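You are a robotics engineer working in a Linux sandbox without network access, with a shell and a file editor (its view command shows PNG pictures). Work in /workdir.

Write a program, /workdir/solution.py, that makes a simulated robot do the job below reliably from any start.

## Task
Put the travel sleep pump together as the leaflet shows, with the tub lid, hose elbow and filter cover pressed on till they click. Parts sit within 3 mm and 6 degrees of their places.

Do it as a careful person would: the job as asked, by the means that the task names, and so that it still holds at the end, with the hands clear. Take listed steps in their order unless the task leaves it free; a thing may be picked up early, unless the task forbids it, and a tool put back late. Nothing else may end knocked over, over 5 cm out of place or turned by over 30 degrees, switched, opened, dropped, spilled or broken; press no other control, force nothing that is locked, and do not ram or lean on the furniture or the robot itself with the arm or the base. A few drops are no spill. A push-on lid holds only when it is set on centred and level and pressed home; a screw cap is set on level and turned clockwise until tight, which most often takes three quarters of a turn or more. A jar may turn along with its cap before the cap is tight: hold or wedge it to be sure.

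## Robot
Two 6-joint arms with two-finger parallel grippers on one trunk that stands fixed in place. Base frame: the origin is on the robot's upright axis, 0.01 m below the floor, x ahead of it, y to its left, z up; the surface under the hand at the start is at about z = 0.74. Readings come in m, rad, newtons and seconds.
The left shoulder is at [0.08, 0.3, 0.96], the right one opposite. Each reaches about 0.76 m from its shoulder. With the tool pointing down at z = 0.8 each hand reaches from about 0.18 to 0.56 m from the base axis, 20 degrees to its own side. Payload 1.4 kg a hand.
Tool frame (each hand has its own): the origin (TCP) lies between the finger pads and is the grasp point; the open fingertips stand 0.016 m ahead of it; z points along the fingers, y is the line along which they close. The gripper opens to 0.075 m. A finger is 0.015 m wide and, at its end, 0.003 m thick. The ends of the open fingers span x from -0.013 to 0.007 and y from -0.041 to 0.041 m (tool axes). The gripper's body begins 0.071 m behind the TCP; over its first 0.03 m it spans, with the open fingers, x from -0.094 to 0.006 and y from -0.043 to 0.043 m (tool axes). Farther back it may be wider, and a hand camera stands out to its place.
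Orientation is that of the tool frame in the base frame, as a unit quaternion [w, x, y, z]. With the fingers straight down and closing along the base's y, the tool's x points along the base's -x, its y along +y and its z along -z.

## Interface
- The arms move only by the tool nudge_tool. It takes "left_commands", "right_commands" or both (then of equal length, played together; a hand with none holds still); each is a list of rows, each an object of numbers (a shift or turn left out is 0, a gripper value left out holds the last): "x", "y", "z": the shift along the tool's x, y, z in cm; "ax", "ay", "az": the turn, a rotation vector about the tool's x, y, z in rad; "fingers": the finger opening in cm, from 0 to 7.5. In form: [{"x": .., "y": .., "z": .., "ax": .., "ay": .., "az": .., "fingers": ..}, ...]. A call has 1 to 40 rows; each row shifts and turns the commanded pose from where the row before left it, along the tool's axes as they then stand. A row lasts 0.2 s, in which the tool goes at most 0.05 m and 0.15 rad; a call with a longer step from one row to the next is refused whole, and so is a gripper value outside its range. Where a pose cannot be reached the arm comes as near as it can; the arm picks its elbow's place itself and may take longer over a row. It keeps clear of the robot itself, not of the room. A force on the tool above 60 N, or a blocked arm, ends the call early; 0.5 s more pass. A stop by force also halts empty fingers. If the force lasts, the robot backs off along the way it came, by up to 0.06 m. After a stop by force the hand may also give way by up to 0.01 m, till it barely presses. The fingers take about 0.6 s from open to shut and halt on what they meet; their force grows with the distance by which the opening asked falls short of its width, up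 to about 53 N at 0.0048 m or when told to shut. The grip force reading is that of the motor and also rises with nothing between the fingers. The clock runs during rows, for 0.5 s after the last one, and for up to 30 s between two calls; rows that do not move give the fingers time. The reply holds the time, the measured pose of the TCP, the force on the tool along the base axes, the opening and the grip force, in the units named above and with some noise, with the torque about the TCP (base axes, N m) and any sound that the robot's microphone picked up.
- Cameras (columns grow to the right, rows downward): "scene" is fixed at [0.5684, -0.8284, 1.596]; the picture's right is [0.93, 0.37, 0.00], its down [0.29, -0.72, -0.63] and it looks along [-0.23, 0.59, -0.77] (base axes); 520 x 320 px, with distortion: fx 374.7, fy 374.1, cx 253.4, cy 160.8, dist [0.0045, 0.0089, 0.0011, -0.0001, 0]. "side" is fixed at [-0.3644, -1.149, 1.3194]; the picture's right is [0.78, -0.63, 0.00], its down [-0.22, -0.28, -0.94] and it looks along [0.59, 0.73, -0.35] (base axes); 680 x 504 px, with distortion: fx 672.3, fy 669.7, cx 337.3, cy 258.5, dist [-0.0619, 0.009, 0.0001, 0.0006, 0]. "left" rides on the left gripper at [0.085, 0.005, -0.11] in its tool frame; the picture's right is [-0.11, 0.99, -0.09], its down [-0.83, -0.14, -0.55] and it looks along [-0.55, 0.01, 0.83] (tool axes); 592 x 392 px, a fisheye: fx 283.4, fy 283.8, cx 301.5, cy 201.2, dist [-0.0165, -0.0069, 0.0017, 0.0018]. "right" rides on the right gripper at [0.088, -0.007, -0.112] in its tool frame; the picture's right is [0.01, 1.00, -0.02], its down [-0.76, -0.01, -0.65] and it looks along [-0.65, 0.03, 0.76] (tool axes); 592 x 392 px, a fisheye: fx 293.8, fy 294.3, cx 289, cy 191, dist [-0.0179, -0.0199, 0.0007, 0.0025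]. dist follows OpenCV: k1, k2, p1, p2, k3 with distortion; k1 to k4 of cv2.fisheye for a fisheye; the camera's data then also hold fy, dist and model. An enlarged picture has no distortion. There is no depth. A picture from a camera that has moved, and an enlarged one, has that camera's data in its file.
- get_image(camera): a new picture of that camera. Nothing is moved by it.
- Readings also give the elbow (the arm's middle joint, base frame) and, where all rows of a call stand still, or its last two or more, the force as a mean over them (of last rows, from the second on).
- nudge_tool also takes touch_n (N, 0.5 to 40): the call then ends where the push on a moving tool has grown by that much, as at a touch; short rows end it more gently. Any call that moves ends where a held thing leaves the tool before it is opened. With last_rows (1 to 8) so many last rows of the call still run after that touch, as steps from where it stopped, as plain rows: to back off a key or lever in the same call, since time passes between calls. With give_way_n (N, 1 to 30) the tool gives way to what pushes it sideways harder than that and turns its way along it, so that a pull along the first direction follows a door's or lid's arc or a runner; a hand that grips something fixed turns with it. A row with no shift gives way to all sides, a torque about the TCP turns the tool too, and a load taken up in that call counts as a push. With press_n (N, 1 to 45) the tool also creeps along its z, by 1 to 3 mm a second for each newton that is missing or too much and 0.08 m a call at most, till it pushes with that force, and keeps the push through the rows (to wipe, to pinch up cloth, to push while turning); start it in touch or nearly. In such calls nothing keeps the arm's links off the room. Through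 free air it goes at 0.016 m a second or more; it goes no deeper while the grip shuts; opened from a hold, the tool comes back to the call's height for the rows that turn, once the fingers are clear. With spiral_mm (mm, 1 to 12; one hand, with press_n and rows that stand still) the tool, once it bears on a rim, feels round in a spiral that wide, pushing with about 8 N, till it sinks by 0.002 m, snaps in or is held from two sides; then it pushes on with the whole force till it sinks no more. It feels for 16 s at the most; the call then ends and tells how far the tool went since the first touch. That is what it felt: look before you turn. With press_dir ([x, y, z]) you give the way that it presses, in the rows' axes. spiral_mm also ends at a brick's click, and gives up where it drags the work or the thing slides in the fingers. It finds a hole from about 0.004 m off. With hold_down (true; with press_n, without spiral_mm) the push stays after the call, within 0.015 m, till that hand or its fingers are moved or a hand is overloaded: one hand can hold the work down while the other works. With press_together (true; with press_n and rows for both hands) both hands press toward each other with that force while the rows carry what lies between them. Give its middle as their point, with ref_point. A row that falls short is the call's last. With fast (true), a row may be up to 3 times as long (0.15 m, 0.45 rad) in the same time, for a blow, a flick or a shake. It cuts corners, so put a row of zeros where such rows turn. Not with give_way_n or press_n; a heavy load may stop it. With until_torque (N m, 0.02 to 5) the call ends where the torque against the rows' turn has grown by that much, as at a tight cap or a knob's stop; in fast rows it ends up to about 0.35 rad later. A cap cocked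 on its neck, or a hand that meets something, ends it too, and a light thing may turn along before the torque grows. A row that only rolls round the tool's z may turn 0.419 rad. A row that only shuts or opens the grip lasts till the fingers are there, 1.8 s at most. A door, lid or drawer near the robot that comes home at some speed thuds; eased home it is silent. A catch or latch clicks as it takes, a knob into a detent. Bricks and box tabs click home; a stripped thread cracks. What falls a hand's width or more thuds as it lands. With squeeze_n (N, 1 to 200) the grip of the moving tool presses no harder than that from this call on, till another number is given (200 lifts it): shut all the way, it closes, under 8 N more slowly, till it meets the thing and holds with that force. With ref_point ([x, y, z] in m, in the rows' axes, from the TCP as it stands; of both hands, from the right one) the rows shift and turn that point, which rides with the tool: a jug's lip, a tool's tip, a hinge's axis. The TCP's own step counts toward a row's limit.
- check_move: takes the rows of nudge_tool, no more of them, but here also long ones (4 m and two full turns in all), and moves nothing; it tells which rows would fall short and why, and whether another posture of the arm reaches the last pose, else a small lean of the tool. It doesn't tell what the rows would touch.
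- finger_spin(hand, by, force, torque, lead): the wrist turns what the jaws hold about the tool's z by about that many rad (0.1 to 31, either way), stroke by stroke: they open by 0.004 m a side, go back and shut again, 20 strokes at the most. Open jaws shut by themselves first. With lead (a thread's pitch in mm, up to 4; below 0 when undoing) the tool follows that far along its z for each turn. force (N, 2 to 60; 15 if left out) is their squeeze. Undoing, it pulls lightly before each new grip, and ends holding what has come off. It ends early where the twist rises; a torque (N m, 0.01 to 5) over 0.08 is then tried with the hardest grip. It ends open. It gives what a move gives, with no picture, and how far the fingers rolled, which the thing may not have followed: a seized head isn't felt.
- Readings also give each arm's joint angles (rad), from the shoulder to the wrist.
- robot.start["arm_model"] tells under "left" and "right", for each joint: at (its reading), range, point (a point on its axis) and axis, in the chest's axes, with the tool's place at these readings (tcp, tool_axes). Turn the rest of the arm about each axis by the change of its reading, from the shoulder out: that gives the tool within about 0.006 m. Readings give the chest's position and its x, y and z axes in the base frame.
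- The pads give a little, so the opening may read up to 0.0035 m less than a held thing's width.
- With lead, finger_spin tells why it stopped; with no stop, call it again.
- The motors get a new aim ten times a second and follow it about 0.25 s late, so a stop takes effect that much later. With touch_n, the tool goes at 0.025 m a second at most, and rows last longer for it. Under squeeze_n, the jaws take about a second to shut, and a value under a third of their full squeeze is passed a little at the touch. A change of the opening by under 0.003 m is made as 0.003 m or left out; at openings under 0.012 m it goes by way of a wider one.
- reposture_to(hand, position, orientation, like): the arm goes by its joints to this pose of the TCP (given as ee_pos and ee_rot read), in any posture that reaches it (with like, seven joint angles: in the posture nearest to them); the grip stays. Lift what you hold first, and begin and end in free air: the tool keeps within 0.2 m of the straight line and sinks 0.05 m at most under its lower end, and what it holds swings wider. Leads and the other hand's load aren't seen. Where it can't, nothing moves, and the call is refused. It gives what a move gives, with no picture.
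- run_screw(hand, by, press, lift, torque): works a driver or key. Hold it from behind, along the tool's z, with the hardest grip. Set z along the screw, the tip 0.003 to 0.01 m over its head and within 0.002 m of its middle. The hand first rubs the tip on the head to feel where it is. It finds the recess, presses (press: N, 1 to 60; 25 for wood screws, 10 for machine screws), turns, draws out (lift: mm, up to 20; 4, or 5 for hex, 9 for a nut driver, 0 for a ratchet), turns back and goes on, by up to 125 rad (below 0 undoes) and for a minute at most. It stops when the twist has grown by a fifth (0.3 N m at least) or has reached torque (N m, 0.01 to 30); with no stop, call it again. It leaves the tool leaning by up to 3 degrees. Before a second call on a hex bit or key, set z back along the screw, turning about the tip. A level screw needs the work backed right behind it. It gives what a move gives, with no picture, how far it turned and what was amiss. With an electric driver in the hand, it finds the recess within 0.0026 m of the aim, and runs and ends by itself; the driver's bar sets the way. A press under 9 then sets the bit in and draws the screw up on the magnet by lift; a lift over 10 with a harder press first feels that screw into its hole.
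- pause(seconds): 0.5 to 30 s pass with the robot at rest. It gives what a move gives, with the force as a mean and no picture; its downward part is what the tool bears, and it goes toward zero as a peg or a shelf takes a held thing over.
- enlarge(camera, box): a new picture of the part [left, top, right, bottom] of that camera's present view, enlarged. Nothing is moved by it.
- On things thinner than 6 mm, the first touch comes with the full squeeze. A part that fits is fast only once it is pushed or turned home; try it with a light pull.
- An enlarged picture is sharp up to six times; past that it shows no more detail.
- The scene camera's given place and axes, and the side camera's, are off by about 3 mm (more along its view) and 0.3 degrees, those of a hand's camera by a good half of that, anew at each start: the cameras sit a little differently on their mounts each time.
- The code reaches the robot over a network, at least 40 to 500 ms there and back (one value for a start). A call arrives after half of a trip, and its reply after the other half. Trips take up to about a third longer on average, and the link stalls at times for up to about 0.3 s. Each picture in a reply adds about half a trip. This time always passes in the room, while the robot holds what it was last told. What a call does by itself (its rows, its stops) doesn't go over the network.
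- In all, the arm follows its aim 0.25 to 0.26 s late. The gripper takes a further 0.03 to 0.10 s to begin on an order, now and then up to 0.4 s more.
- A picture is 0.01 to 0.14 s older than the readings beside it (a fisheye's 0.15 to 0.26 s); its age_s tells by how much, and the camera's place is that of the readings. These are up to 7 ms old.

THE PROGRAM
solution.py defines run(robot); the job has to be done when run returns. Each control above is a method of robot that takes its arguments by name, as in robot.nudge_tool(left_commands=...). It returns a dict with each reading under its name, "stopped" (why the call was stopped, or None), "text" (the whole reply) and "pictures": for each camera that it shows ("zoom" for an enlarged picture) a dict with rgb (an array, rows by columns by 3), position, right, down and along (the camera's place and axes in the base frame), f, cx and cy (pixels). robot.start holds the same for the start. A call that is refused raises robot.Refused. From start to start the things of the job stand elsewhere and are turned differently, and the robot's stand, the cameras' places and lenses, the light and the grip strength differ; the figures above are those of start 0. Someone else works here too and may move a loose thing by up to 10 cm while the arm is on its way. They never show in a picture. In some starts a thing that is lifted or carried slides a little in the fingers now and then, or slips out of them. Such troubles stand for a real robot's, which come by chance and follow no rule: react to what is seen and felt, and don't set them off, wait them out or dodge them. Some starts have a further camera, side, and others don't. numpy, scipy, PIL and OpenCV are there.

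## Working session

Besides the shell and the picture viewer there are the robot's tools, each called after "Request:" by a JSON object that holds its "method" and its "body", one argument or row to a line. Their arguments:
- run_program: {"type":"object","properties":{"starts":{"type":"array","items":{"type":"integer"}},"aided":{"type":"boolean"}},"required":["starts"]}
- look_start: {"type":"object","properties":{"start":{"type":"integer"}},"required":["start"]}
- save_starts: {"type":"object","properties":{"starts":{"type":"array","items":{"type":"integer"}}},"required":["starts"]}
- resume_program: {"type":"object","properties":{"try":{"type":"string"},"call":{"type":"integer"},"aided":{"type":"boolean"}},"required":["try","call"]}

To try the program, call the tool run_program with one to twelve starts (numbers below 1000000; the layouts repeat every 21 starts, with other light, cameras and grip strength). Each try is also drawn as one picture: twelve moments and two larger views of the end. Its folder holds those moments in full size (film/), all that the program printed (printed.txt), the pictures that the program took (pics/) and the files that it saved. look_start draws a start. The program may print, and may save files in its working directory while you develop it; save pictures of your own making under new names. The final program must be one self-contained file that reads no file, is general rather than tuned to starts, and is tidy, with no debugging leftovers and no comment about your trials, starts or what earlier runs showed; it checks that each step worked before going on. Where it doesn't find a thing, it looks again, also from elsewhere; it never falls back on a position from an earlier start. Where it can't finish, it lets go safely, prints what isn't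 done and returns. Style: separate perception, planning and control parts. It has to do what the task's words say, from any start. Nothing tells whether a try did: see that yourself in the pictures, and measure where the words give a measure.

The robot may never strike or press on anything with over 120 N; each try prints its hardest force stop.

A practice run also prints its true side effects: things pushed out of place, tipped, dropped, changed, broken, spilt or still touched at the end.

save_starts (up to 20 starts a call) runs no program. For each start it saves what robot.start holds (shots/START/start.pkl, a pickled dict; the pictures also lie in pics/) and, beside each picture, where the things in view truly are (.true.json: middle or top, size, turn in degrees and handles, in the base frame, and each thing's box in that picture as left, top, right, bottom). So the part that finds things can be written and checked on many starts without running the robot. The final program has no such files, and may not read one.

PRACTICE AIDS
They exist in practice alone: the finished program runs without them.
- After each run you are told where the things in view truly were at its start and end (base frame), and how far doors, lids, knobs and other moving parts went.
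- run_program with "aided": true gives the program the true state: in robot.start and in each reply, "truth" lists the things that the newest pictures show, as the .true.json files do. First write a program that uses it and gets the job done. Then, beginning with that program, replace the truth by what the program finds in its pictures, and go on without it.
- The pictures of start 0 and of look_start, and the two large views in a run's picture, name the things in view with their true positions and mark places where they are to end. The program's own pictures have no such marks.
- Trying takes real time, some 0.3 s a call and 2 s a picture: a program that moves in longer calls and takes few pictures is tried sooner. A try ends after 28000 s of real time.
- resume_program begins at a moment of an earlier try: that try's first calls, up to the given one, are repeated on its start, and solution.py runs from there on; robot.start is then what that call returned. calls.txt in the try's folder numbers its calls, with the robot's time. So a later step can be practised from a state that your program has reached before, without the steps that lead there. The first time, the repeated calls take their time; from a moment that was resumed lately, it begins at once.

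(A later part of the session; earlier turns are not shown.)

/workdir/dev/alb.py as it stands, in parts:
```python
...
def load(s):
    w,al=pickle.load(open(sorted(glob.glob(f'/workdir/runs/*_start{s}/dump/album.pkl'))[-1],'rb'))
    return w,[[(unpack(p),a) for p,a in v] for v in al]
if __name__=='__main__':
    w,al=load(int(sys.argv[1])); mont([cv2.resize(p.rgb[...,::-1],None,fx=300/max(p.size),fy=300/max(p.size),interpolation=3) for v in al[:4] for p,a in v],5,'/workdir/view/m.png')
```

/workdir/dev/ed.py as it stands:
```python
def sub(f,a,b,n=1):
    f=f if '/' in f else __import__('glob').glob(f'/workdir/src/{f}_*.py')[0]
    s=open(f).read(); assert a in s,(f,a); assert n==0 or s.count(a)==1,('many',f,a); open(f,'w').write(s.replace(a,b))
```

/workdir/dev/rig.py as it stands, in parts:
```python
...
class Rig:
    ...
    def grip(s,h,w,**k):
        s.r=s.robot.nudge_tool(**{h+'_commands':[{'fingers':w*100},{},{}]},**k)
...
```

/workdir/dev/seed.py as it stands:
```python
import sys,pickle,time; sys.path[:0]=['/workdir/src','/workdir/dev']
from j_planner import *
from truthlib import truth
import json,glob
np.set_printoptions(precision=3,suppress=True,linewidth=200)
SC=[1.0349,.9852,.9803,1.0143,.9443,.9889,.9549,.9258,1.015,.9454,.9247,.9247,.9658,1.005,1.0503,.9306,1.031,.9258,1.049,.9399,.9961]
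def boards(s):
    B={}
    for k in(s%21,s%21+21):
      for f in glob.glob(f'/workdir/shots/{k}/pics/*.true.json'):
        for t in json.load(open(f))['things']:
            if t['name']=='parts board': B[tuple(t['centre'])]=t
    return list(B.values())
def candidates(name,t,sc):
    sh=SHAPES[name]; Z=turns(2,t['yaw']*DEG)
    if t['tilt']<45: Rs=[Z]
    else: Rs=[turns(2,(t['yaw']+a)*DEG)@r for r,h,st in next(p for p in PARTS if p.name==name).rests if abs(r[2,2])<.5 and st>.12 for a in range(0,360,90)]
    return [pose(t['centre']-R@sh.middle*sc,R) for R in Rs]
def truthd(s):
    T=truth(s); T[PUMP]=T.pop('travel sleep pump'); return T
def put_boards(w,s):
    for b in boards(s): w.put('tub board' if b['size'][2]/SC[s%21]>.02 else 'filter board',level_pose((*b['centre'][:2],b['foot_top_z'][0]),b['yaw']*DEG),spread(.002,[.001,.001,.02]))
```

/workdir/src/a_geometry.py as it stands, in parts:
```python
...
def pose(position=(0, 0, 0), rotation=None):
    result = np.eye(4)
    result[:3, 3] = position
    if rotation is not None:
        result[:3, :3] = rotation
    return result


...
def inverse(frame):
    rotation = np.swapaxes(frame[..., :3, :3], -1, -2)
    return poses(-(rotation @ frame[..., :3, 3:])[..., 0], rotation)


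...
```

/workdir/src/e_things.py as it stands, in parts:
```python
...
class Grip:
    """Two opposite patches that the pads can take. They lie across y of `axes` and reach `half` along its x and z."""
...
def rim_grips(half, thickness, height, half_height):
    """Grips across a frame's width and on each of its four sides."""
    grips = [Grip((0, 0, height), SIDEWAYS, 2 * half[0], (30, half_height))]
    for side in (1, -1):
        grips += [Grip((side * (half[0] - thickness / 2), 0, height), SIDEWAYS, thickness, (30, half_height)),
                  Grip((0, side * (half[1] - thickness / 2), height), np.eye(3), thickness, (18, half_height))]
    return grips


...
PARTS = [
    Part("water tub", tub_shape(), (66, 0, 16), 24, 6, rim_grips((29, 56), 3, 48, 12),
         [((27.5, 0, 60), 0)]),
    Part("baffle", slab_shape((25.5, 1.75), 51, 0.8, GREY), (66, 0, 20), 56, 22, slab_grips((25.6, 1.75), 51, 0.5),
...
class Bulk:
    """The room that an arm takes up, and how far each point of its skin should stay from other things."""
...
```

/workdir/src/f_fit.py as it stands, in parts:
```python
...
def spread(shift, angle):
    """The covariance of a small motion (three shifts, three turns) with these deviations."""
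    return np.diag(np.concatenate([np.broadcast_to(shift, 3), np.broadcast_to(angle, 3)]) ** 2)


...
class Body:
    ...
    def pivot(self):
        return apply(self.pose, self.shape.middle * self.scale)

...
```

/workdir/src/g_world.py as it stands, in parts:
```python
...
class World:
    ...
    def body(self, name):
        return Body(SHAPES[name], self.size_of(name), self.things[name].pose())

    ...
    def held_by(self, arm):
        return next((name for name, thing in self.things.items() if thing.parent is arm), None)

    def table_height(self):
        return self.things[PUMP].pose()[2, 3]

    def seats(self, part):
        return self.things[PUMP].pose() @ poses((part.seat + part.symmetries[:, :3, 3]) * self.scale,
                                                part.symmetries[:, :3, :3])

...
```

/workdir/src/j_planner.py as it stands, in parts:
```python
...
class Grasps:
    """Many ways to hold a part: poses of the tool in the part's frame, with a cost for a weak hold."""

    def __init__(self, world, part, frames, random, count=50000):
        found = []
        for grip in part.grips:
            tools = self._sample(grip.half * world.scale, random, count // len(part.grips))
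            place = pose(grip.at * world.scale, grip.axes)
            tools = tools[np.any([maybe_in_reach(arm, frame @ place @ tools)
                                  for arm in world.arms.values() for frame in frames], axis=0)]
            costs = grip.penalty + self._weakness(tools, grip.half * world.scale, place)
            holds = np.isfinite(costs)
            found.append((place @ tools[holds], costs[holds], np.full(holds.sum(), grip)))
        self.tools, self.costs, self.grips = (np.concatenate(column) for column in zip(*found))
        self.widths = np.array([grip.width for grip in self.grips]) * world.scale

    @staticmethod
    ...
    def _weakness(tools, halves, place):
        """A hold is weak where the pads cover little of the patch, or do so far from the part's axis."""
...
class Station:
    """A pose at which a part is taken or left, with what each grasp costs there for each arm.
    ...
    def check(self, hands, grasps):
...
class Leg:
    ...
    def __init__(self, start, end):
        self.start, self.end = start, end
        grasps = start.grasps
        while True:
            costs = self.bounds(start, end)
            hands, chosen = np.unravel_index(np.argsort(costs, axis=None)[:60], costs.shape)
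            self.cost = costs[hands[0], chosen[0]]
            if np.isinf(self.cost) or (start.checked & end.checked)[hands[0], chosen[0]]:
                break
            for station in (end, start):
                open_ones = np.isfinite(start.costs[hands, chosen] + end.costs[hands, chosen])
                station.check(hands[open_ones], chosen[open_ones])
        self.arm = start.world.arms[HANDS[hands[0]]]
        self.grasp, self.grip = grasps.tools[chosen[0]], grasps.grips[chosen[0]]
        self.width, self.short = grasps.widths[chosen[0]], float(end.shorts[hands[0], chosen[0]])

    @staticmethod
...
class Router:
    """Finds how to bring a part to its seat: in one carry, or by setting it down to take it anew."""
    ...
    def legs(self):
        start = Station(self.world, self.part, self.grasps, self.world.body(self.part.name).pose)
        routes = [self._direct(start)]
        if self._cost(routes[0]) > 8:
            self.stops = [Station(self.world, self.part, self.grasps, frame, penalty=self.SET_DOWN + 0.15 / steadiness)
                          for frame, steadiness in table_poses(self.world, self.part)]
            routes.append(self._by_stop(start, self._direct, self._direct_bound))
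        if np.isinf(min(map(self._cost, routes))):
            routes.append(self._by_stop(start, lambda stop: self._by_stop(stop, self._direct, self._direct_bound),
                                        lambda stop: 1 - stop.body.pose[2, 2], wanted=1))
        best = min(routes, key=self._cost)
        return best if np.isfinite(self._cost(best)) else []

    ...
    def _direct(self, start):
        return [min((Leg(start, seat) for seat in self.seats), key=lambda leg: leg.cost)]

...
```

Request:
{"method": "run_program", "body": {
  "starts": [23,24,28,29,30,31,35,38]
}}

```text
start 23: the program ran to its end; ended at 74 s after 59 calls; force stops 0; side effects: none; picture: runs/022_start23/film.png
truly, at the start (base frame, m): travel sleep pump middle [0.431, 0.038, 0.781], turned 163.0 degrees; water tub middle [0.418, -0.364, 0.773], turned 92.0 degrees; baffle middle [0.601, -0.248, 0.768], turned -30.0 degrees; tub seal middle [0.48, -0.215, 0.755], turned -81.0 degrees; pleated filter middle [0.449, 0.235, 0.758], turned -123.0 degrees; coarse filter middle [0.615, 0.285, 0.758], turned 160.0 degrees; tub lid middle [0.588, -0.316, 0.77], turned -74.0 degrees; hose elbow middle [0.458, 0.359, 0.756], turned 88.0 degrees; filter cover middle [0.586, 0.362, 0.76], turned 110.0 degrees; parts board middle [0.547, -0.281, 0.746], turned -92.0 degrees; parts board middle [0.537, 0.294, 0.744], turned -85.0 degrees
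truly, at the end (base frame, m): travel sleep pump middle [0.431, 0.038, 0.781], turned 163.0 degrees; water tub middle [0.418, -0.364, 0.773], turned 92.0 degrees; baffle middle [0.601, -0.248, 0.768], turned -30.0 degrees; tub seal middle [0.48, -0.215, 0.755], turned -81.0 degrees; pleated filter middle [0.449, 0.235, 0.758], turned -123.0 degrees; coarse filter middle [0.615, 0.285, 0.758], turned 160.0 degrees; tub lid middle [0.588, -0.316, 0.77], turned -74.0 degrees; hose elbow middle [0.458, 0.359, 0.756], turned 88.0 degrees; filter cover middle [0.586, 0.362, 0.76], turned 110.0 degrees; parts board middle [0.547, -0.281, 0.746], turned -92.0 degrees; parts board middle [0.537, 0.294, 0.744], turned -85.0 degrees
scale +0.003 ['baffle d9 tilt0/0 yaw-0', 'coarse filter d10 tilt1/0 yaw-0', 'filter board d8 yaw-0', 'filter cover d9 tilt0/0 yaw0', 'hose elbow d10 tilt90/90 yaw0', 'pleated filter d10 tilt1/0 yaw-0', 'pump d8 tilt0/0 yaw-0', 'tub board d9 yaw0', 'tub lid d8 tilt0/0 yaw-0', 'tub seal d9 tilt0/0 yaw0', 'water tub d10 tilt1/0 yaw0'] cpu 50

start 24: the program ran to its end; ended at 81 s after 59 calls; force stops 0; side effects: none; picture: runs/022_start24/film.png
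truly, at the start (base frame, m): travel sleep pump middle [0.429, -0.042, 0.768], turned 176.0 degrees; water tub middle [0.408, 0.198, 0.759], turned 93.0 degrees; baffle middle [0.595, 0.247, 0.754], turned -8.0 degrees; tub seal middle [0.509, 0.292, 0.741], turned 68.0 degrees; pleated filter middle [0.502, -0.341, 0.744], turned -13.0 degrees; coarse filter middle [0.604, -0.253, 0.744], turned 94.0 degrees; tub lid middle [0.587, 0.155, 0.756], turned 70.0 degrees; hose elbow middle [0.65, -0.367, 0.741], turned -30.0 degrees; filter cover middle [0.49, -0.237, 0.746], turned -101.0 degrees; parts board middle [0.546, 0.229, 0.731], turned -108.0 degrees
truly, at the end (base frame, m): travel sleep pump middle [0.429, -0.042, 0.768], turned 176.0 degrees; water tub middle [0.408, 0.198, 0.759], turned 93.0 degrees; baffle middle [0.595, 0.247, 0.754], turned -8.0 degrees; tub seal middle [0.509, 0.292, 0.741], turned 68.0 degrees; pleated filter middle [0.502, -0.341, 0.744], turned -13.0 degrees; coarse filter middle [0.604, -0.253, 0.744], turned 94.0 degrees; tub lid middle [0.587, 0.155, 0.756], turned 70.0 degrees; hose elbow middle [0.65, -0.367, 0.741], turned -30.0 degrees; filter cover middle [0.49, -0.237, 0.746], turned -101.0 degrees; parts board middle [0.546, 0.229, 0.731], turned -108.0 degrees
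scale +0.006 ['water tub d8 tilt1/0 yaw0'] cpu 55

start 28: the program ran to its end; ended at 66 s after 59 calls; force stops 0; side effects: none; picture: runs/022_start28/film.png
truly, at the start (base frame, m): travel sleep pump middle [0.542, -0.111, 0.765], turned -32.0 degrees; water tub middle [0.38, -0.462, 0.757], turned -65.0 degrees; baffle middle [0.573, -0.375, 0.753], turned -160.0 degrees; tub seal middle [0.437, -0.364, 0.741], turned 36.0 degrees; pleated filter middle [0.467, 0.095, 0.743], turned -176.0 degrees; coarse filter middle [0.629, 0.205, 0.743], turned -121.0 degrees; tub lid middle [0.546, -0.495, 0.754], turned -70.0 degrees; hose elbow middle [0.671, 0.109, 0.741], turned -77.0 degrees; filter cover middle [0.443, 0.179, 0.745], turned -10.0 degrees; parts board middle [0.506, -0.419, 0.732], turned -103.0 degrees; parts board middle [0.562, 0.138, 0.73], turned -90.0 degrees
truly, at the end (base frame, m): travel sleep pump middle [0.542, -0.111, 0.765], turned -32.0 degrees; water tub middle [0.38, -0.462, 0.757], turned -65.0 degrees; baffle middle [0.573, -0.375, 0.753], turned -160.0 degrees; tub seal middle [0.437, -0.364, 0.741], turned 36.0 degrees; pleated filter middle [0.467, 0.095, 0.743], turned -176.0 degrees; coarse filter middle [0.629, 0.205, 0.743], turned -121.0 degrees; tub lid middle [0.546, -0.495, 0.754], turned -70.0 degrees; hose elbow middle [0.671, 0.109, 0.741], turned -77.0 degrees; filter cover middle [0.443, 0.179, 0.745], turned -10.0 degrees; parts board middle [0.506, -0.419, 0.732], turned -103.0 degrees; parts board middle [0.562, 0.138, 0.73], turned -90.0 degrees
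scale +0.002 [] cpu 49

start 29: the program ran to its end; ended at 87 s after 59 calls; force stops 0; side effects: none; picture: runs/022_start29/film.png
truly, at the start (base frame, m): travel sleep pump middle [0.517, -0.053, 0.787], turned 3.0 degrees; water tub middle [0.447, 0.154, 0.778], turned -78.0 degrees; baffle middle [0.55, 0.313, 0.774], turned 113.0 degrees; tub seal middle [0.439, 0.304, 0.761], turned -78.0 degrees; pleated filter middle [0.492, -0.324, 0.763], turned 131.0 degrees; coarse filter middle [0.652, -0.295, 0.763], turned 147.0 degrees; tub lid middle [0.583, 0.236, 0.775], turned 102.0 degrees; hose elbow middle [0.592, 0.161, 0.753], turned 20.0 degrees; filter cover middle [0.665, -0.211, 0.765], turned -59.0 degrees; parts board middle [0.511, 0.27, 0.751], turned -78.0 degrees
truly, at the end (base frame, m): travel sleep pump middle [0.517, -0.053, 0.787], turned 3.0 degrees; water tub middle [0.447, 0.154, 0.778], turned -78.0 degrees; baffle middle [0.55, 0.313, 0.774], turned 113.0 degrees; tub seal middle [0.439, 0.304, 0.761], turned -78.0 degrees; pleated filter middle [0.492, -0.324, 0.763], turned 131.0 degrees; coarse filter middle [0.652, -0.295, 0.763], turned 147.0 degrees; tub lid middle [0.583, 0.236, 0.775], turned 102.0 degrees; hose elbow middle [0.592, 0.161, 0.753], turned 20.0 degrees; filter cover middle [0.665, -0.211, 0.765], turned -59.0 degrees; parts board middle [0.511, 0.27, 0.751], turned -78.0 degrees
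scale +0.003 [] cpu 52

start 30: the program ran to its end; ended at 87 s after 59 calls; force stops 0; side effects: none; picture: runs/022_start30/film.png
truly, at the start (base frame, m): travel sleep pump middle [0.494, 0.084, 0.766], turned -100.0 degrees; water tub middle [0.465, -0.338, 0.754], turned 68.0 degrees; baffle middle [0.501, 0.294, 0.753], turned 41.0 degrees; tub seal middle [0.618, 0.279, 0.741], turned -90.0 degrees; pleated filter middle [0.616, -0.128, 0.743], turned 20.0 degrees; coarse filter middle [0.61, 0.204, 0.73], turned 144.0 degrees; tub lid middle [0.499, 0.378, 0.754], turned 127.0 degrees; hose elbow middle [0.673, -0.237, 0.741], turned 79.0 degrees; filter cover middle [0.546, -0.251, 0.745], turned 29.0 degrees; parts board middle [0.554, -0.195, 0.73], turned 102.0 degrees
truly, at the end (base frame, m): travel sleep pump middle [0.494, 0.084, 0.766], turned -100.0 degrees; water tub middle [0.465, -0.338, 0.754], turned 68.0 degrees; baffle middle [0.501, 0.294, 0.753], turned 41.0 degrees; tub seal middle [0.618, 0.279, 0.741], turned -90.0 degrees; pleated filter middle [0.616, -0.128, 0.743], turned 20.0 degrees; coarse filter middle [0.61, 0.204, 0.73], turned 144.0 degrees; tub lid middle [0.499, 0.378, 0.754], turned 127.0 degrees; hose elbow middle [0.673, -0.237, 0.741], turned 79.0 degrees; filter cover middle [0.546, -0.251, 0.745], turned 29.0 degrees; parts board middle [0.554, -0.195, 0.73], turned 102.0 degrees
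scale +0.002 ['coarse filter d7 tilt81/99 yaw0'] cpu 49

start 31: the program ran to its end; ended at 94 s after 59 calls; force stops 0; side effects: none; picture: runs/022_start31/film.png
truly, at the start (base frame, m): travel sleep pump middle [0.453, -0.012, 0.764], turned 140.0 degrees; water tub middle [0.357, -0.358, 0.754], turned 105.0 degrees; baffle middle [0.498, 0.151, 0.751], turned 101.0 degrees; tub seal middle [0.628, 0.121, 0.739], turned 74.0 degrees; pleated filter middle [0.563, -0.245, 0.742], turned -90.0 degrees; coarse filter middle [0.391, -0.281, 0.742], turned -67.0 degrees; tub lid middle [0.528, 0.245, 0.752], turned -61.0 degrees; hose elbow middle [0.612, -0.243, 0.739], turned 29.0 degrees; filter cover middle [0.452, -0.332, 0.743], turned -42.0 degrees; parts board middle [0.491, -0.282, 0.729], turned 90.0 degrees
truly, at the end (base frame, m): travel sleep pump middle [0.453, -0.012, 0.764], turned 140.0 degrees; water tub middle [0.357, -0.358, 0.754], turned 105.0 degrees; baffle middle [0.498, 0.151, 0.751], turned 101.0 degrees; tub seal middle [0.628, 0.121, 0.739], turned 74.0 degrees; pleated filter middle [0.563, -0.245, 0.742], turned -90.0 degrees; coarse filter middle [0.391, -0.281, 0.742], turned -67.0 degrees; tub lid middle [0.528, 0.245, 0.752], turned -61.0 degrees; hose elbow middle [0.612, -0.243, 0.739], turned 29.0 degrees; filter cover middle [0.452, -0.332, 0.743], turned -42.0 degrees; parts board middle [0.491, -0.282, 0.729], turned 90.0 degrees
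scale -0.001 ['baffle d7 tilt0/0 yaw0', 'pleated filter d8 tilt1/0 yaw-0'] cpu 49

start 35: the program ran to its end; ended at 90 s after 59 calls; force stops 0; side effects: none; picture: runs/022_start35/film.png
truly, at the start (base frame, m): travel sleep pump middle [0.44, -0.198, 0.777], turned -9.0 degrees; water tub middle [0.347, -0.52, 0.768], turned 103.0 degrees; baffle middle [0.568, -0.411, 0.763], turned 124.0 degrees; tub seal middle [0.406, -0.4, 0.749], turned 67.0 degrees; pleated filter middle [0.443, 0.04, 0.752], turned 46.0 degrees; coarse filter middle [0.544, 0.054, 0.752], turned 27.0 degrees; tub lid middle [0.514, -0.543, 0.764], turned 39.0 degrees; hose elbow middle [0.672, 0.116, 0.749], turned 143.0 degrees; filter cover middle [0.581, 0.149, 0.754], turned -42.0 degrees; parts board middle [0.468, -0.459, 0.739], turned -102.0 degrees
truly, at the end (base frame, m): travel sleep pump middle [0.44, -0.198, 0.777], turned -9.0 degrees; water tub middle [0.347, -0.52, 0.768], turned 103.0 degrees; baffle middle [0.568, -0.411, 0.763], turned 124.0 degrees; tub seal middle [0.406, -0.4, 0.749], turned 67.0 degrees; pleated filter middle [0.443, 0.04, 0.752], turned 46.0 degrees; coarse filter middle [0.544, 0.054, 0.752], turned 27.0 degrees; tub lid middle [0.514, -0.543, 0.764], turned 39.0 degrees; hose elbow middle [0.672, 0.116, 0.749], turned 143.0 degrees; filter cover middle [0.581, 0.149, 0.754], turned -42.0 degrees; parts board middle [0.468, -0.459, 0.739], turned -102.0 degrees; parts board middle [0.551, 0.087, 0.737], turned -90.0 degrees
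scale +0.003 [] cpu 52

start 38: the program ran to its end; ended at 83 s after 59 calls; force stops 0; side effects: none; picture: runs/022_start38/film.png
truly, at the start (base frame, m): travel sleep pump middle [0.498, -0.087, 0.78], turned 61.0 degrees; water tub middle [0.39, -0.409, 0.772], turned 130.0 degrees; baffle middle [0.591, -0.341, 0.768], turned -22.0 degrees; tub seal middle [0.458, -0.342, 0.756], turned 45.0 degrees; pleated filter middle [0.528, 0.153, 0.758], turned 62.0 degrees; coarse filter middle [0.71, 0.027, 0.751], turned 84.0 degrees; tub lid middle [0.553, -0.451, 0.769], turned -143.0 degrees; hose elbow middle [0.707, 0.265, 0.75], turned 90.0 degrees; filter cover middle [0.544, 0.218, 0.76], turned -123.0 degrees; parts board middle [0.512, -0.382, 0.747], turned -97.0 degrees
truly, at the end (base frame, m): travel sleep pump middle [0.498, -0.087, 0.78], turned 61.0 degrees; water tub middle [0.39, -0.409, 0.772], turned 130.0 degrees; baffle middle [0.591, -0.341, 0.768], turned -22.0 degrees; tub seal middle [0.458, -0.342, 0.756], turned 45.0 degrees; pleated filter middle [0.528, 0.153, 0.758], turned 62.0 degrees; coarse filter middle [0.71, 0.027, 0.751], turned 84.0 degrees; tub lid middle [0.553, -0.451, 0.769], turned -143.0 degrees; hose elbow middle [0.707, 0.265, 0.75], turned 90.0 degrees; filter cover middle [0.544, 0.218, 0.76], turned -123.0 degrees; parts board middle [0.512, -0.382, 0.747], turned -97.0 degrees
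scale +0.006 ['hose elbow d8 tilt75/75 yaw0'] cpu 49
```

```bash
cd /workdir; grep -h 'MISS\|ANY' runs/022*/trace.txt | cut -c1-150
```

```text
(no output)
```

```bash
cd /workdir; for s in 2 3 5 10; do grep -h '^## [a-z]\|set_fingers<pick\|set_fingers<push' runs/016_start$s/trace.txt | grep -v 'o7[45]' | sed -e 's/tcp.*//' -e 's/^t.*set_fingers<\([a-z]*\).* o/\1 o/' -e 's/short.*//' | tr '\n' ' ' | cut -c1-900; echo; done; grep -B12 -A4 snap runs/016_start2/trace.txt | cut -c1-130 | head -40
```

```text
## water tub 1 right w57.0  pick o56.5  ## baffle 1 right w3.4  pick o23.0  pick o2.7  ## tub seal 1 right w57.0  pick o30.2  ## tub seal 1 right w57.0  pick o30.2  ## tub seal 1 right w57.0  pick o30.2  ## tub seal 1 right w57.0  pick o30.5  ## tub lid 1 right w57.0  pick o56.2  push o50.0  push o41.0  ## tub lid 1 left w57.0  ## tub lid 1 left w57.0  ## tub lid 1 left w57.0  pick o56.2  stops so far: 1, the hardest at 60 N push o51.3  stops so far: 1, the hardest at 60 N push o39.3  stops so far: 1, the hardest at 60 N ## click False ## hose elbow 2 left w46.7  pick o66.4  stops so far: 1, the hardest at 60 N pick o45.6  stops so far: 1, the hardest at 60 N ## hose elbow 1 left w26.5  pick o46.7  stops so far: 1, the hardest at 60 N pick o25.4  stops so far: 1, the hardest at 60 N push o50.4  stops so far: 1, the hardest at 60 N push o0.0  stops so far: 1, the hardest at 60 N ## click 

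## water tub 1 left w58.9  pick o58.9  ## baffle 1 left w3.6  pick o23.8  pick o3.1  ## tub seal 1 left w58.9  pick o26.9  ## tub seal 1 left w58.9  pick o26.9  ## tub seal 1 left w58.9  pick o26.9  ## tub seal 1 left w58.9  pick o26.9  ## tub lid 1 left w58.9  pick o58.1  push o49.9  push o40.2  ## click False ## hose elbow 2 right w22.4  pick o42.1  pick o21.5  

## water tub 1 left w3.0  ## water tub 1 left w3.0  ## water tub 1 left w3.0  pick o22.7  ## water tub 1 left w3.0  ## baffle 1 left w3.5  pick o23.1  pick o2.8  ## tub seal 1 left w57.3  pick o27.6  ## tub seal 1 left w57.3  pick o27.6  ## tub seal 1 left w57.3  pick o27.6  ## tub seal 1 left w57.3  pick o27.6  ## tub lid 1 left w57.3  pick o56.7  push o51.4  push o39.5  ## click False ## hose elbow 2 right w47.0  ## hose elbow 2 right w47.0  ## hose elbow 2 right w47.0  ## hose elbow 2 right w47.0  

## water tub 1 right w2.8  pick o23.1  pick o2.6  ## baffle 1 left w3.3  pick o22.9  ## baffle 1 left w3.3  pick o23.4  pick o2.7  ## tub seal 1 left w6.5  pick o27.8  pick o5.5  ## tub lid 1 left w53.9  pick o52.6  push o49.8  push o41.0  ## click False ## no route hose elbow 

##   seat error tub lid True [0.8 0.0 1.8|-0.1 0.2 0.3]
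t554 r travel<stand_by z160.0 e(-2 -1 -1) F(0 0 1) o75.0  stops so far: 1, the hardest at 60 N
t556 l set_fingers<push z143.3 e(0 -1 -1) F(0 1 -2) o51.3  stops so far: 1, the hardest at 60 N
t559 l travel<push z136.2 e(0 -1 2) F(-1 0 3) o51.3  stops so far: 1, the hardest at 60 N
  fit112 left pump sup 0.72 shown 0.41 [1.2 1.5 0.2|0.1 0.0 0.3] 
t562 l set_fingers<push z135.0 e(-0 -0 1) F(-0 -0 2) o39.3  stops so far: 1, the hardest at 60 N
t564 l settle<push z114.1 e(0 -1 2) F(0 1 1) o39.3  stops so far: 1, the hardest at 60 N
t565 l settle<push z114.1 e(0 -0 2) F(-0 -0 2) o39.3  stops so far: 1, the hardest at 60 N
t566 l settle<push z114.1 e(0 -0 2) F(0 -1 2) o39.3  stops so far: 1, the hardest at 60 N
t567 l settle<push z112.7 e(1 -0 1) F(-1 1 1) o39.3  stops so far: 1, the hardest at 60 N
t568 l push_down<push z108.7 e(1 -2 3) F(3 -4 6) o39.3  stops so far: 1, the hardest at 60 N
t570 l push_down<push z107.6 e(2 -3 5) F(-0 -0 9) o39.3  stops so far: 1, the hardest at 60 N
t570 l push_down<push z106.0 e(3 -4 7) F(-3 2 12) o39.3  heard: snap stops so far: 1, the hardest at 60 N
t572 l push_down<push z105.2 e(5 -4 10) F(2 -2 20) o39.3  stops so far: 1, the hardest at 60 N
t573 l push_down<push z104.1 e(6 -5 13) F(0 -0 24) o39.3  stops so far: 1, the hardest at 60 N
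t574 l push_down<push z102.1 e(6 -5 14) F(-1 -1 26) o39.3  stops so far: 1, the hardest at 60 N
t575 l push_down<push z100.2 e(7 -6 16) F(2 -2 29) o39.3  stops so far: 1, the hardest at 60 N
--
t741 l settle<push z159.5 e(-1 1 1) F(-2 0 2) o0.0  stops so far: 1, the hardest at 60 N
t742 l settle<push z158.7 e(-1 1 1) F(1 0 2) o0.0  stops so far: 1, the hardest at 60 N
t743 l settle<push z158.7 e(-1 1 1) F(0 -0 2) o0.0  stops so far: 1, the hardest at 60 N
t744 l settle<push z158.7 e(-1 1 1) F(-0 0 0) o0.0  stops so far: 1, the hardest at 60 N
t746 l settle<push z158.5 e(-1 1 0) F(-4 3 -1) o0.0  stops so far: 1, the hardest at 60 N
t747 l push_down<push z153.9 e(-0 -1 3) F(2 -2 6) o0.0  stops so far: 1, the hardest at 60 N
t748 l push_down<push z153.0 e(1 -1 5) F(-4 3 9) o0.0  stops so far: 1, the hardest at 60 N
t749 l push_down<push z152.3 e(2 -2 8) F(-2 1 14) o0.0  stops so far: 1, the hardest at 60 N
t750 l push_down<push z151.6 e(4 -3 11) F(-0 0 21) o0.0  stops so far: 1, the hardest at 60 N
t751 l push_down<push z149.5 e(3 -3 13) F(1 -0 25) o0.0  stops so far: 1, the hardest at 60 N
t752 l push_down<push z146.7 e(4 -4 14) F(-1 0 27) o0.0  stops so far: 1, the hardest at 60 N
t753 l push_down<push z144.6 e(4 -4 15) F(1 -2 30) o0.0  stops so far: 1, the hardest at 60 N
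t754 l push_down<push z143.3 e(7 -5 17) F(-1 1 34) o0.0  heard: snap stops so far: 1, the hardest at 60 N
t755 l push_down<push z143.0 e(8 -7 21) F(2 -1 40) o0.0  stops so far: 1, the hardest at 60 N
t756 l push_down<push z142.2 e(9 -8 23) F(0 -0 45) o0.0  stops so far: 1, the hardest at 60 N
t760 l push<run z156.8 e(0 -1 -0) F(1 -1 1) o0.0  stops so far: 1, the hardest at 60 N
t762 l rise<push z185.4 e(0 -1 -1) F(-0 0 -1) o0.0  stops so far: 1, the hardest at 60 N
```

```bash
cd /workdir && export OPENBLAS_NUM_THREADS=1 && cat > /tmp/e1.py <<'E'
import sys; sys.path.insert(0,'/workdir/dev')
from ed import sub
sub('e','''    """Grips across a frame's width and on each of its four sides."""
    grips = [Grip((0, 0, height), SIDEWAYS, 2 * half[0], (30, half_height))]
''','''    """Grips on each of a frame's four sides."""
    grips = []
''')
sub('e','''24, 6, rim_grips((29, 56), 3, 48, 12),
''','''24, 6,
         [Grip((0, 0, 48), SIDEWAYS, 58, (30, 12)), *rim_grips((29, 56), 3, 48, 12)],
''')
sub('j','''np.full(holds.sum(), grip)))
        self.tools, self.costs, self.grips = (np.concatenate(column) for column in zip(*found))
        self.widths = np.array([grip.width for grip in self.grips]) * world.scale
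''','''np.full(holds.sum(), grip.width * world.scale)))
        if world.holder(part.name):
            found.append(([inverse(world.things[part.name].anchor)], [0], [world.holder(part.name).opening + MM]))
        self.tools, self.costs, self.widths = (np.concatenate(column) for column in zip(*found))
''')
sub('j','''with a cost for a weak hold."""
''','''with a cost for a weak hold.

    If the part is held, the last of them is the present hold."""
''')
sub('j','''        self.grasp, self.grip = grasps.tools[chosen[0]], grasps.grips[chosen[0]]
        self.width, self.short = grasps.widths[chosen[0]], float(end.shorts[hands[0], chosen[0]])
''','''        self.grasp, self.width = grasps.tools[chosen[0]], grasps.widths[chosen[0]]
        self.short = float(end.shorts[hands[0], chosen[0]])
''')
sub('j','''        routes = [self._direct(start)]
''','''        holder = self.world.holder(self.part.name)
        if holder:
            start.costs[:], start.checked[:] = np.inf, True
            start.costs[HANDS.index(holder.name), -1] = 0
        routes = [self._direct(start)]
''')
sub('g','''    def table_height(self):''','''    def holder(self, name):
        return next((arm for arm in self.arms.values() if self.held_by(arm) == name), None)

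    def table_height(self):''')
E
python /tmp/e1.py; cat > dev/plan2.py <<'E'
from seed import *
from k_paths import *
import resource
def tilt(T): return math.degrees(math.acos(min(1,-T[2,2])))*(1 if T[2,0]<0 else -1)
def world(s): 
    w=pickle.load(open(sorted(glob.glob(f'/workdir/runs/*_start{s}/dump/world.pkl'))[-1],'rb'))
    for a in w.arms.values(): a.bulk=Bulk(a.mount)
    return w
if __name__=='__main__':
  for s in map(int,sys.argv[2:]):
    w=world(s); out=[]
    for p in PARTS:
      if sys.argv[1]=='all' or any(k in p.name for k in sys.argv[1].split(',')):
        t0=time.time(); L=Router(w,p,np.random.default_rng(0)).legs()
        if len(L)!=1 or L[0].cost>5 or sys.argv[1]!='all': out.append(p.name.replace(' filter','').split()[-1][:4]+' '+'+'.join(f'{l.arm.name[0].upper()}{l.width*1e3:.0f}({tilt(l.start.body.pose@l.grasp):.0f},{tilt(l.end.body.pose@l.grasp):.0f}){l.cost:.1f}' for l in L)+' %.0fs'%(time.time()-t0))
      w.put(p.name,w.seats(p)[0],spread(.001,.01),w.things[PUMP])
    print(s,'|'.join(out),resource.getrusage(0).ru_maxrss//1024,flush=True)
E
python dev/plan2.py all 23 24 28 29 > /tmp/a.txt 2>&1 & python dev/plan2.py all 30 31 35 38 >/tmp/b.txt 2>&1; wait; cat /tmp/a.txt /tmp/b.txt
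```

```text
23 elbo L47(53,-37)4.9+L27(2,2)1.6 31s 703
24 elbo R22(33,33)5.7+L48(-35,55)3.2 37s 703
28 elbo  26s|coar L41(25,25)3.3+R41(20,20)2.5 27s 703
29 seal L7(34,35)5.5 2s|elbo L48(48,-42)5.0+R48(34,34)2.3 13s 703
30 elbo R45(51,-39)4.8+R26(20,20)2.0 21s|coar  28s 659
31 elbo R20(30,34)5.4+L44(-36,54)4.4 50s 659
35 elbo L23(36,36)5.9+L50(54,-36)6.8+R28(13,13)1.7 64s 659
38 elbo L44(49,-27)5.3+L25(28,28)2.0 13s 659
```

```bash
cd /workdir && export OPENBLAS_NUM_THREADS=1 && cat > /tmp/e1.py <<'E'
import sys; sys.path.insert(0,'/workdir/dev')
from ed import sub
sub('j','''            costs = grip.penalty + self._weakness(tools, grip.half * world.scale, place)
''','''            costs = grip.penalty + np.concatenate([self._weakness(batch, grip.half * world.scale, place)
                                                   for batch in np.array_split(tools, 1 + len(tools) // 200)])
''')
E
python /tmp/e1.py; cat > dev/plan3.py <<'E'
from plan2 import *
import collections,cProfile,pstats
for arg in sys.argv[1:]:
    s,k=arg.split(':'); w=world(int(s))
    for p in PARTS:
        if k in p.name: break
        w.put(p.name,w.seats(p)[0],spread(.001,.01),w.things[PUMP])
    R=Router(w,p,np.random.default_rng(0)); B=w.body(p.name).pose; print(arg,len(R.grasps.tools),'y',B[:3,1],'z',B[:3,2],'h',w.body(p.name).pivot()[2]-w.table_height())
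    for nm,st in [('start',Station(w,p,R.grasps,B))]+[('seat',x) for x in R.seats]:
        h,g=np.nonzero(np.isfinite(st.costs)); n0=len(g); i=np.random.permutation(n0)[:1500]; h,g=h[i],g[i]
        for j in range(0,len(g),100): st.check(h[j:j+100],g[j:j+100])
        ok=np.isfinite(st.costs[h,g]); c=collections.Counter((HANDS[a][0],round(R.grasps.widths[b]*1e3),int(round(tilt(st.body.pose@R.grasps.tools[b]),-1))) for a,b in zip(h[ok],g[ok]))
        print(' ',nm,n0,'ok %.2f'%ok.mean(),' '.join(f'{a}{b}/{t}:{n}' for (a,b,t),n in sorted(c.items())) if nm=='start' else '')
    cProfile.run('R.legs()','/tmp/p'); pstats.Stats('/tmp/p').sort_stats('cumtime').print_stats('src',13)
E
python dev/plan3.py 28:elbow 30:coarse | grep -v '^$\|reduced\|Ordered\|/tmp/p' | sed 's#/workdir/src/##' | cut -c1-250
```

```text
28:elbow 17310 y [ 0.23  -0.967 -0.107] z [0.973 0.228 0.029] h 0.01871640349632131
  start 6380 ok 0.00 l44/50:3
  seat 7501 ok 0.27 
         12997324 function calls (12977625 primitive calls) in 30.246 seconds
   ncalls  tottime  percall  cumtime  percall filename:lineno(function)
        1    0.001    0.001   30.245   30.245 j_planner.py:203(legs)
     15/2    0.065    0.004   25.902   12.951 j_planner.py:230(_by_stop)
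      520    0.104    0.000   23.743    0.046 j_planner.py:171(__init__)
     3710    0.240    0.000   23.366    0.006 j_planner.py:138(check)
     2385    0.302    0.000   23.103    0.010 j_planner.py:149(_clearance)
       13    0.000    0.000   16.483    1.268 j_planner.py:215(<lambda>)
    14310    0.372    0.000   13.385    0.001 j_planner.py:55(clearance)
    14746    0.266    0.000   10.281    0.001 g_world.py:56(solve)
     4247    3.931    0.001    8.247    0.002 j_planner.py:44(distances)
    18993    0.092    0.000    6.589    0.000 g_world.py:45(_slack)
    18993    0.483    0.000    6.497    0.000 b_arm.py:61(levers)
    54974    0.705    0.000    4.714    0.000 b_arm.py:49(links)
      109    0.240    0.002    4.340    0.040 j_planner.py:130(__init__)
30:coarse 43127 y [-0.009 -0.192  0.981] z [0.588 0.793 0.16 ] h 0.011238085045898072
  start 6261 ok 0.00 
  seat 12232 ok 0.02 
  seat 11920 ok 0.03 
  seat 11923 ok 0.03 
  seat 11992 ok 0.03 
         9163716 function calls (9141637 primitive calls) in 30.846 seconds
   ncalls  tottime  percall  cumtime  percall filename:lineno(function)
        1    0.001    0.001   30.845   30.845 j_planner.py:203(legs)
       91    0.085    0.001   17.327    0.190 j_planner.py:171(__init__)
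     2964    0.185    0.000   16.864    0.006 j_planner.py:138(check)
     1798    0.221    0.000   16.662    0.009 j_planner.py:149(_clearance)
        2    0.012    0.006   16.361    8.181 j_planner.py:230(_by_stop)
    11224    0.404    0.000   13.756    0.001 g_world.py:56(solve)
      109    0.629    0.006   12.207    0.112 j_planner.py:130(__init__)
      218    0.306    0.001   11.575    0.053 j_planner.py:115(reach_costs)
    13838    0.105    0.000    9.413    0.001 g_world.py:45(_slack)
    13838    0.609    0.000    9.308    0.001 b_arm.py:61(levers)
    10788    0.285    0.000    9.277    0.001 j_planner.py:55(clearance)
    38132    1.215    0.000    6.266    0.000 b_arm.py:49(links)
    11442    2.959    0.000    5.613    0.000 b_arm.py:76(solve)
```

```bash
cd /workdir && wc -l src/*.py dev/*.py
```

```text
    96 src/a_geometry.py
    96 src/b_arm.py
    54 src/c_camera.py
   148 src/d_shape.py
   263 src/e_things.py
   186 src/f_fit.py
   191 src/g_world.py
    93 src/h_eyes.py
   243 src/i_search.py
   262 src/j_planner.py
   117 src/k_paths.py
   117 src/l_driver.py
   135 src/m_handling.py
    97 src/n_survey.py
     8 dev/alb.py
    20 dev/board1.py
    41 dev/calfinger.py
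    66 dev/calib.py
    21 dev/col1.py
     3 dev/ed.py
    27 dev/exp_servo.py
    40 dev/id1.py
    17 dev/id2.py
    17 dev/id3.py
     8 dev/id4.py
    18 dev/kin1.py
    39 dev/kin2.py
    10 dev/kin3.py
    70 dev/models.py
    12 dev/mont.py
    11 dev/plan1.py
    17 dev/plan2.py
    14 dev/plan3.py
    65 dev/rig.py
    18 dev/run_album.py
    21 dev/run_survey.py
    12 dev/s1.py
    10 dev/s2.py
    22 dev/seed.py
    47 dev/seeded.py
     6 dev/self1.py
    28 dev/self2.py
    13 dev/tbl.py
    18 dev/top1.py
    55 dev/tracing.py
     6 dev/truthlib.py
    11 dev/viz.py
    12 dev/vp1.py
    19 dev/waveplot.py
  2920 total
```

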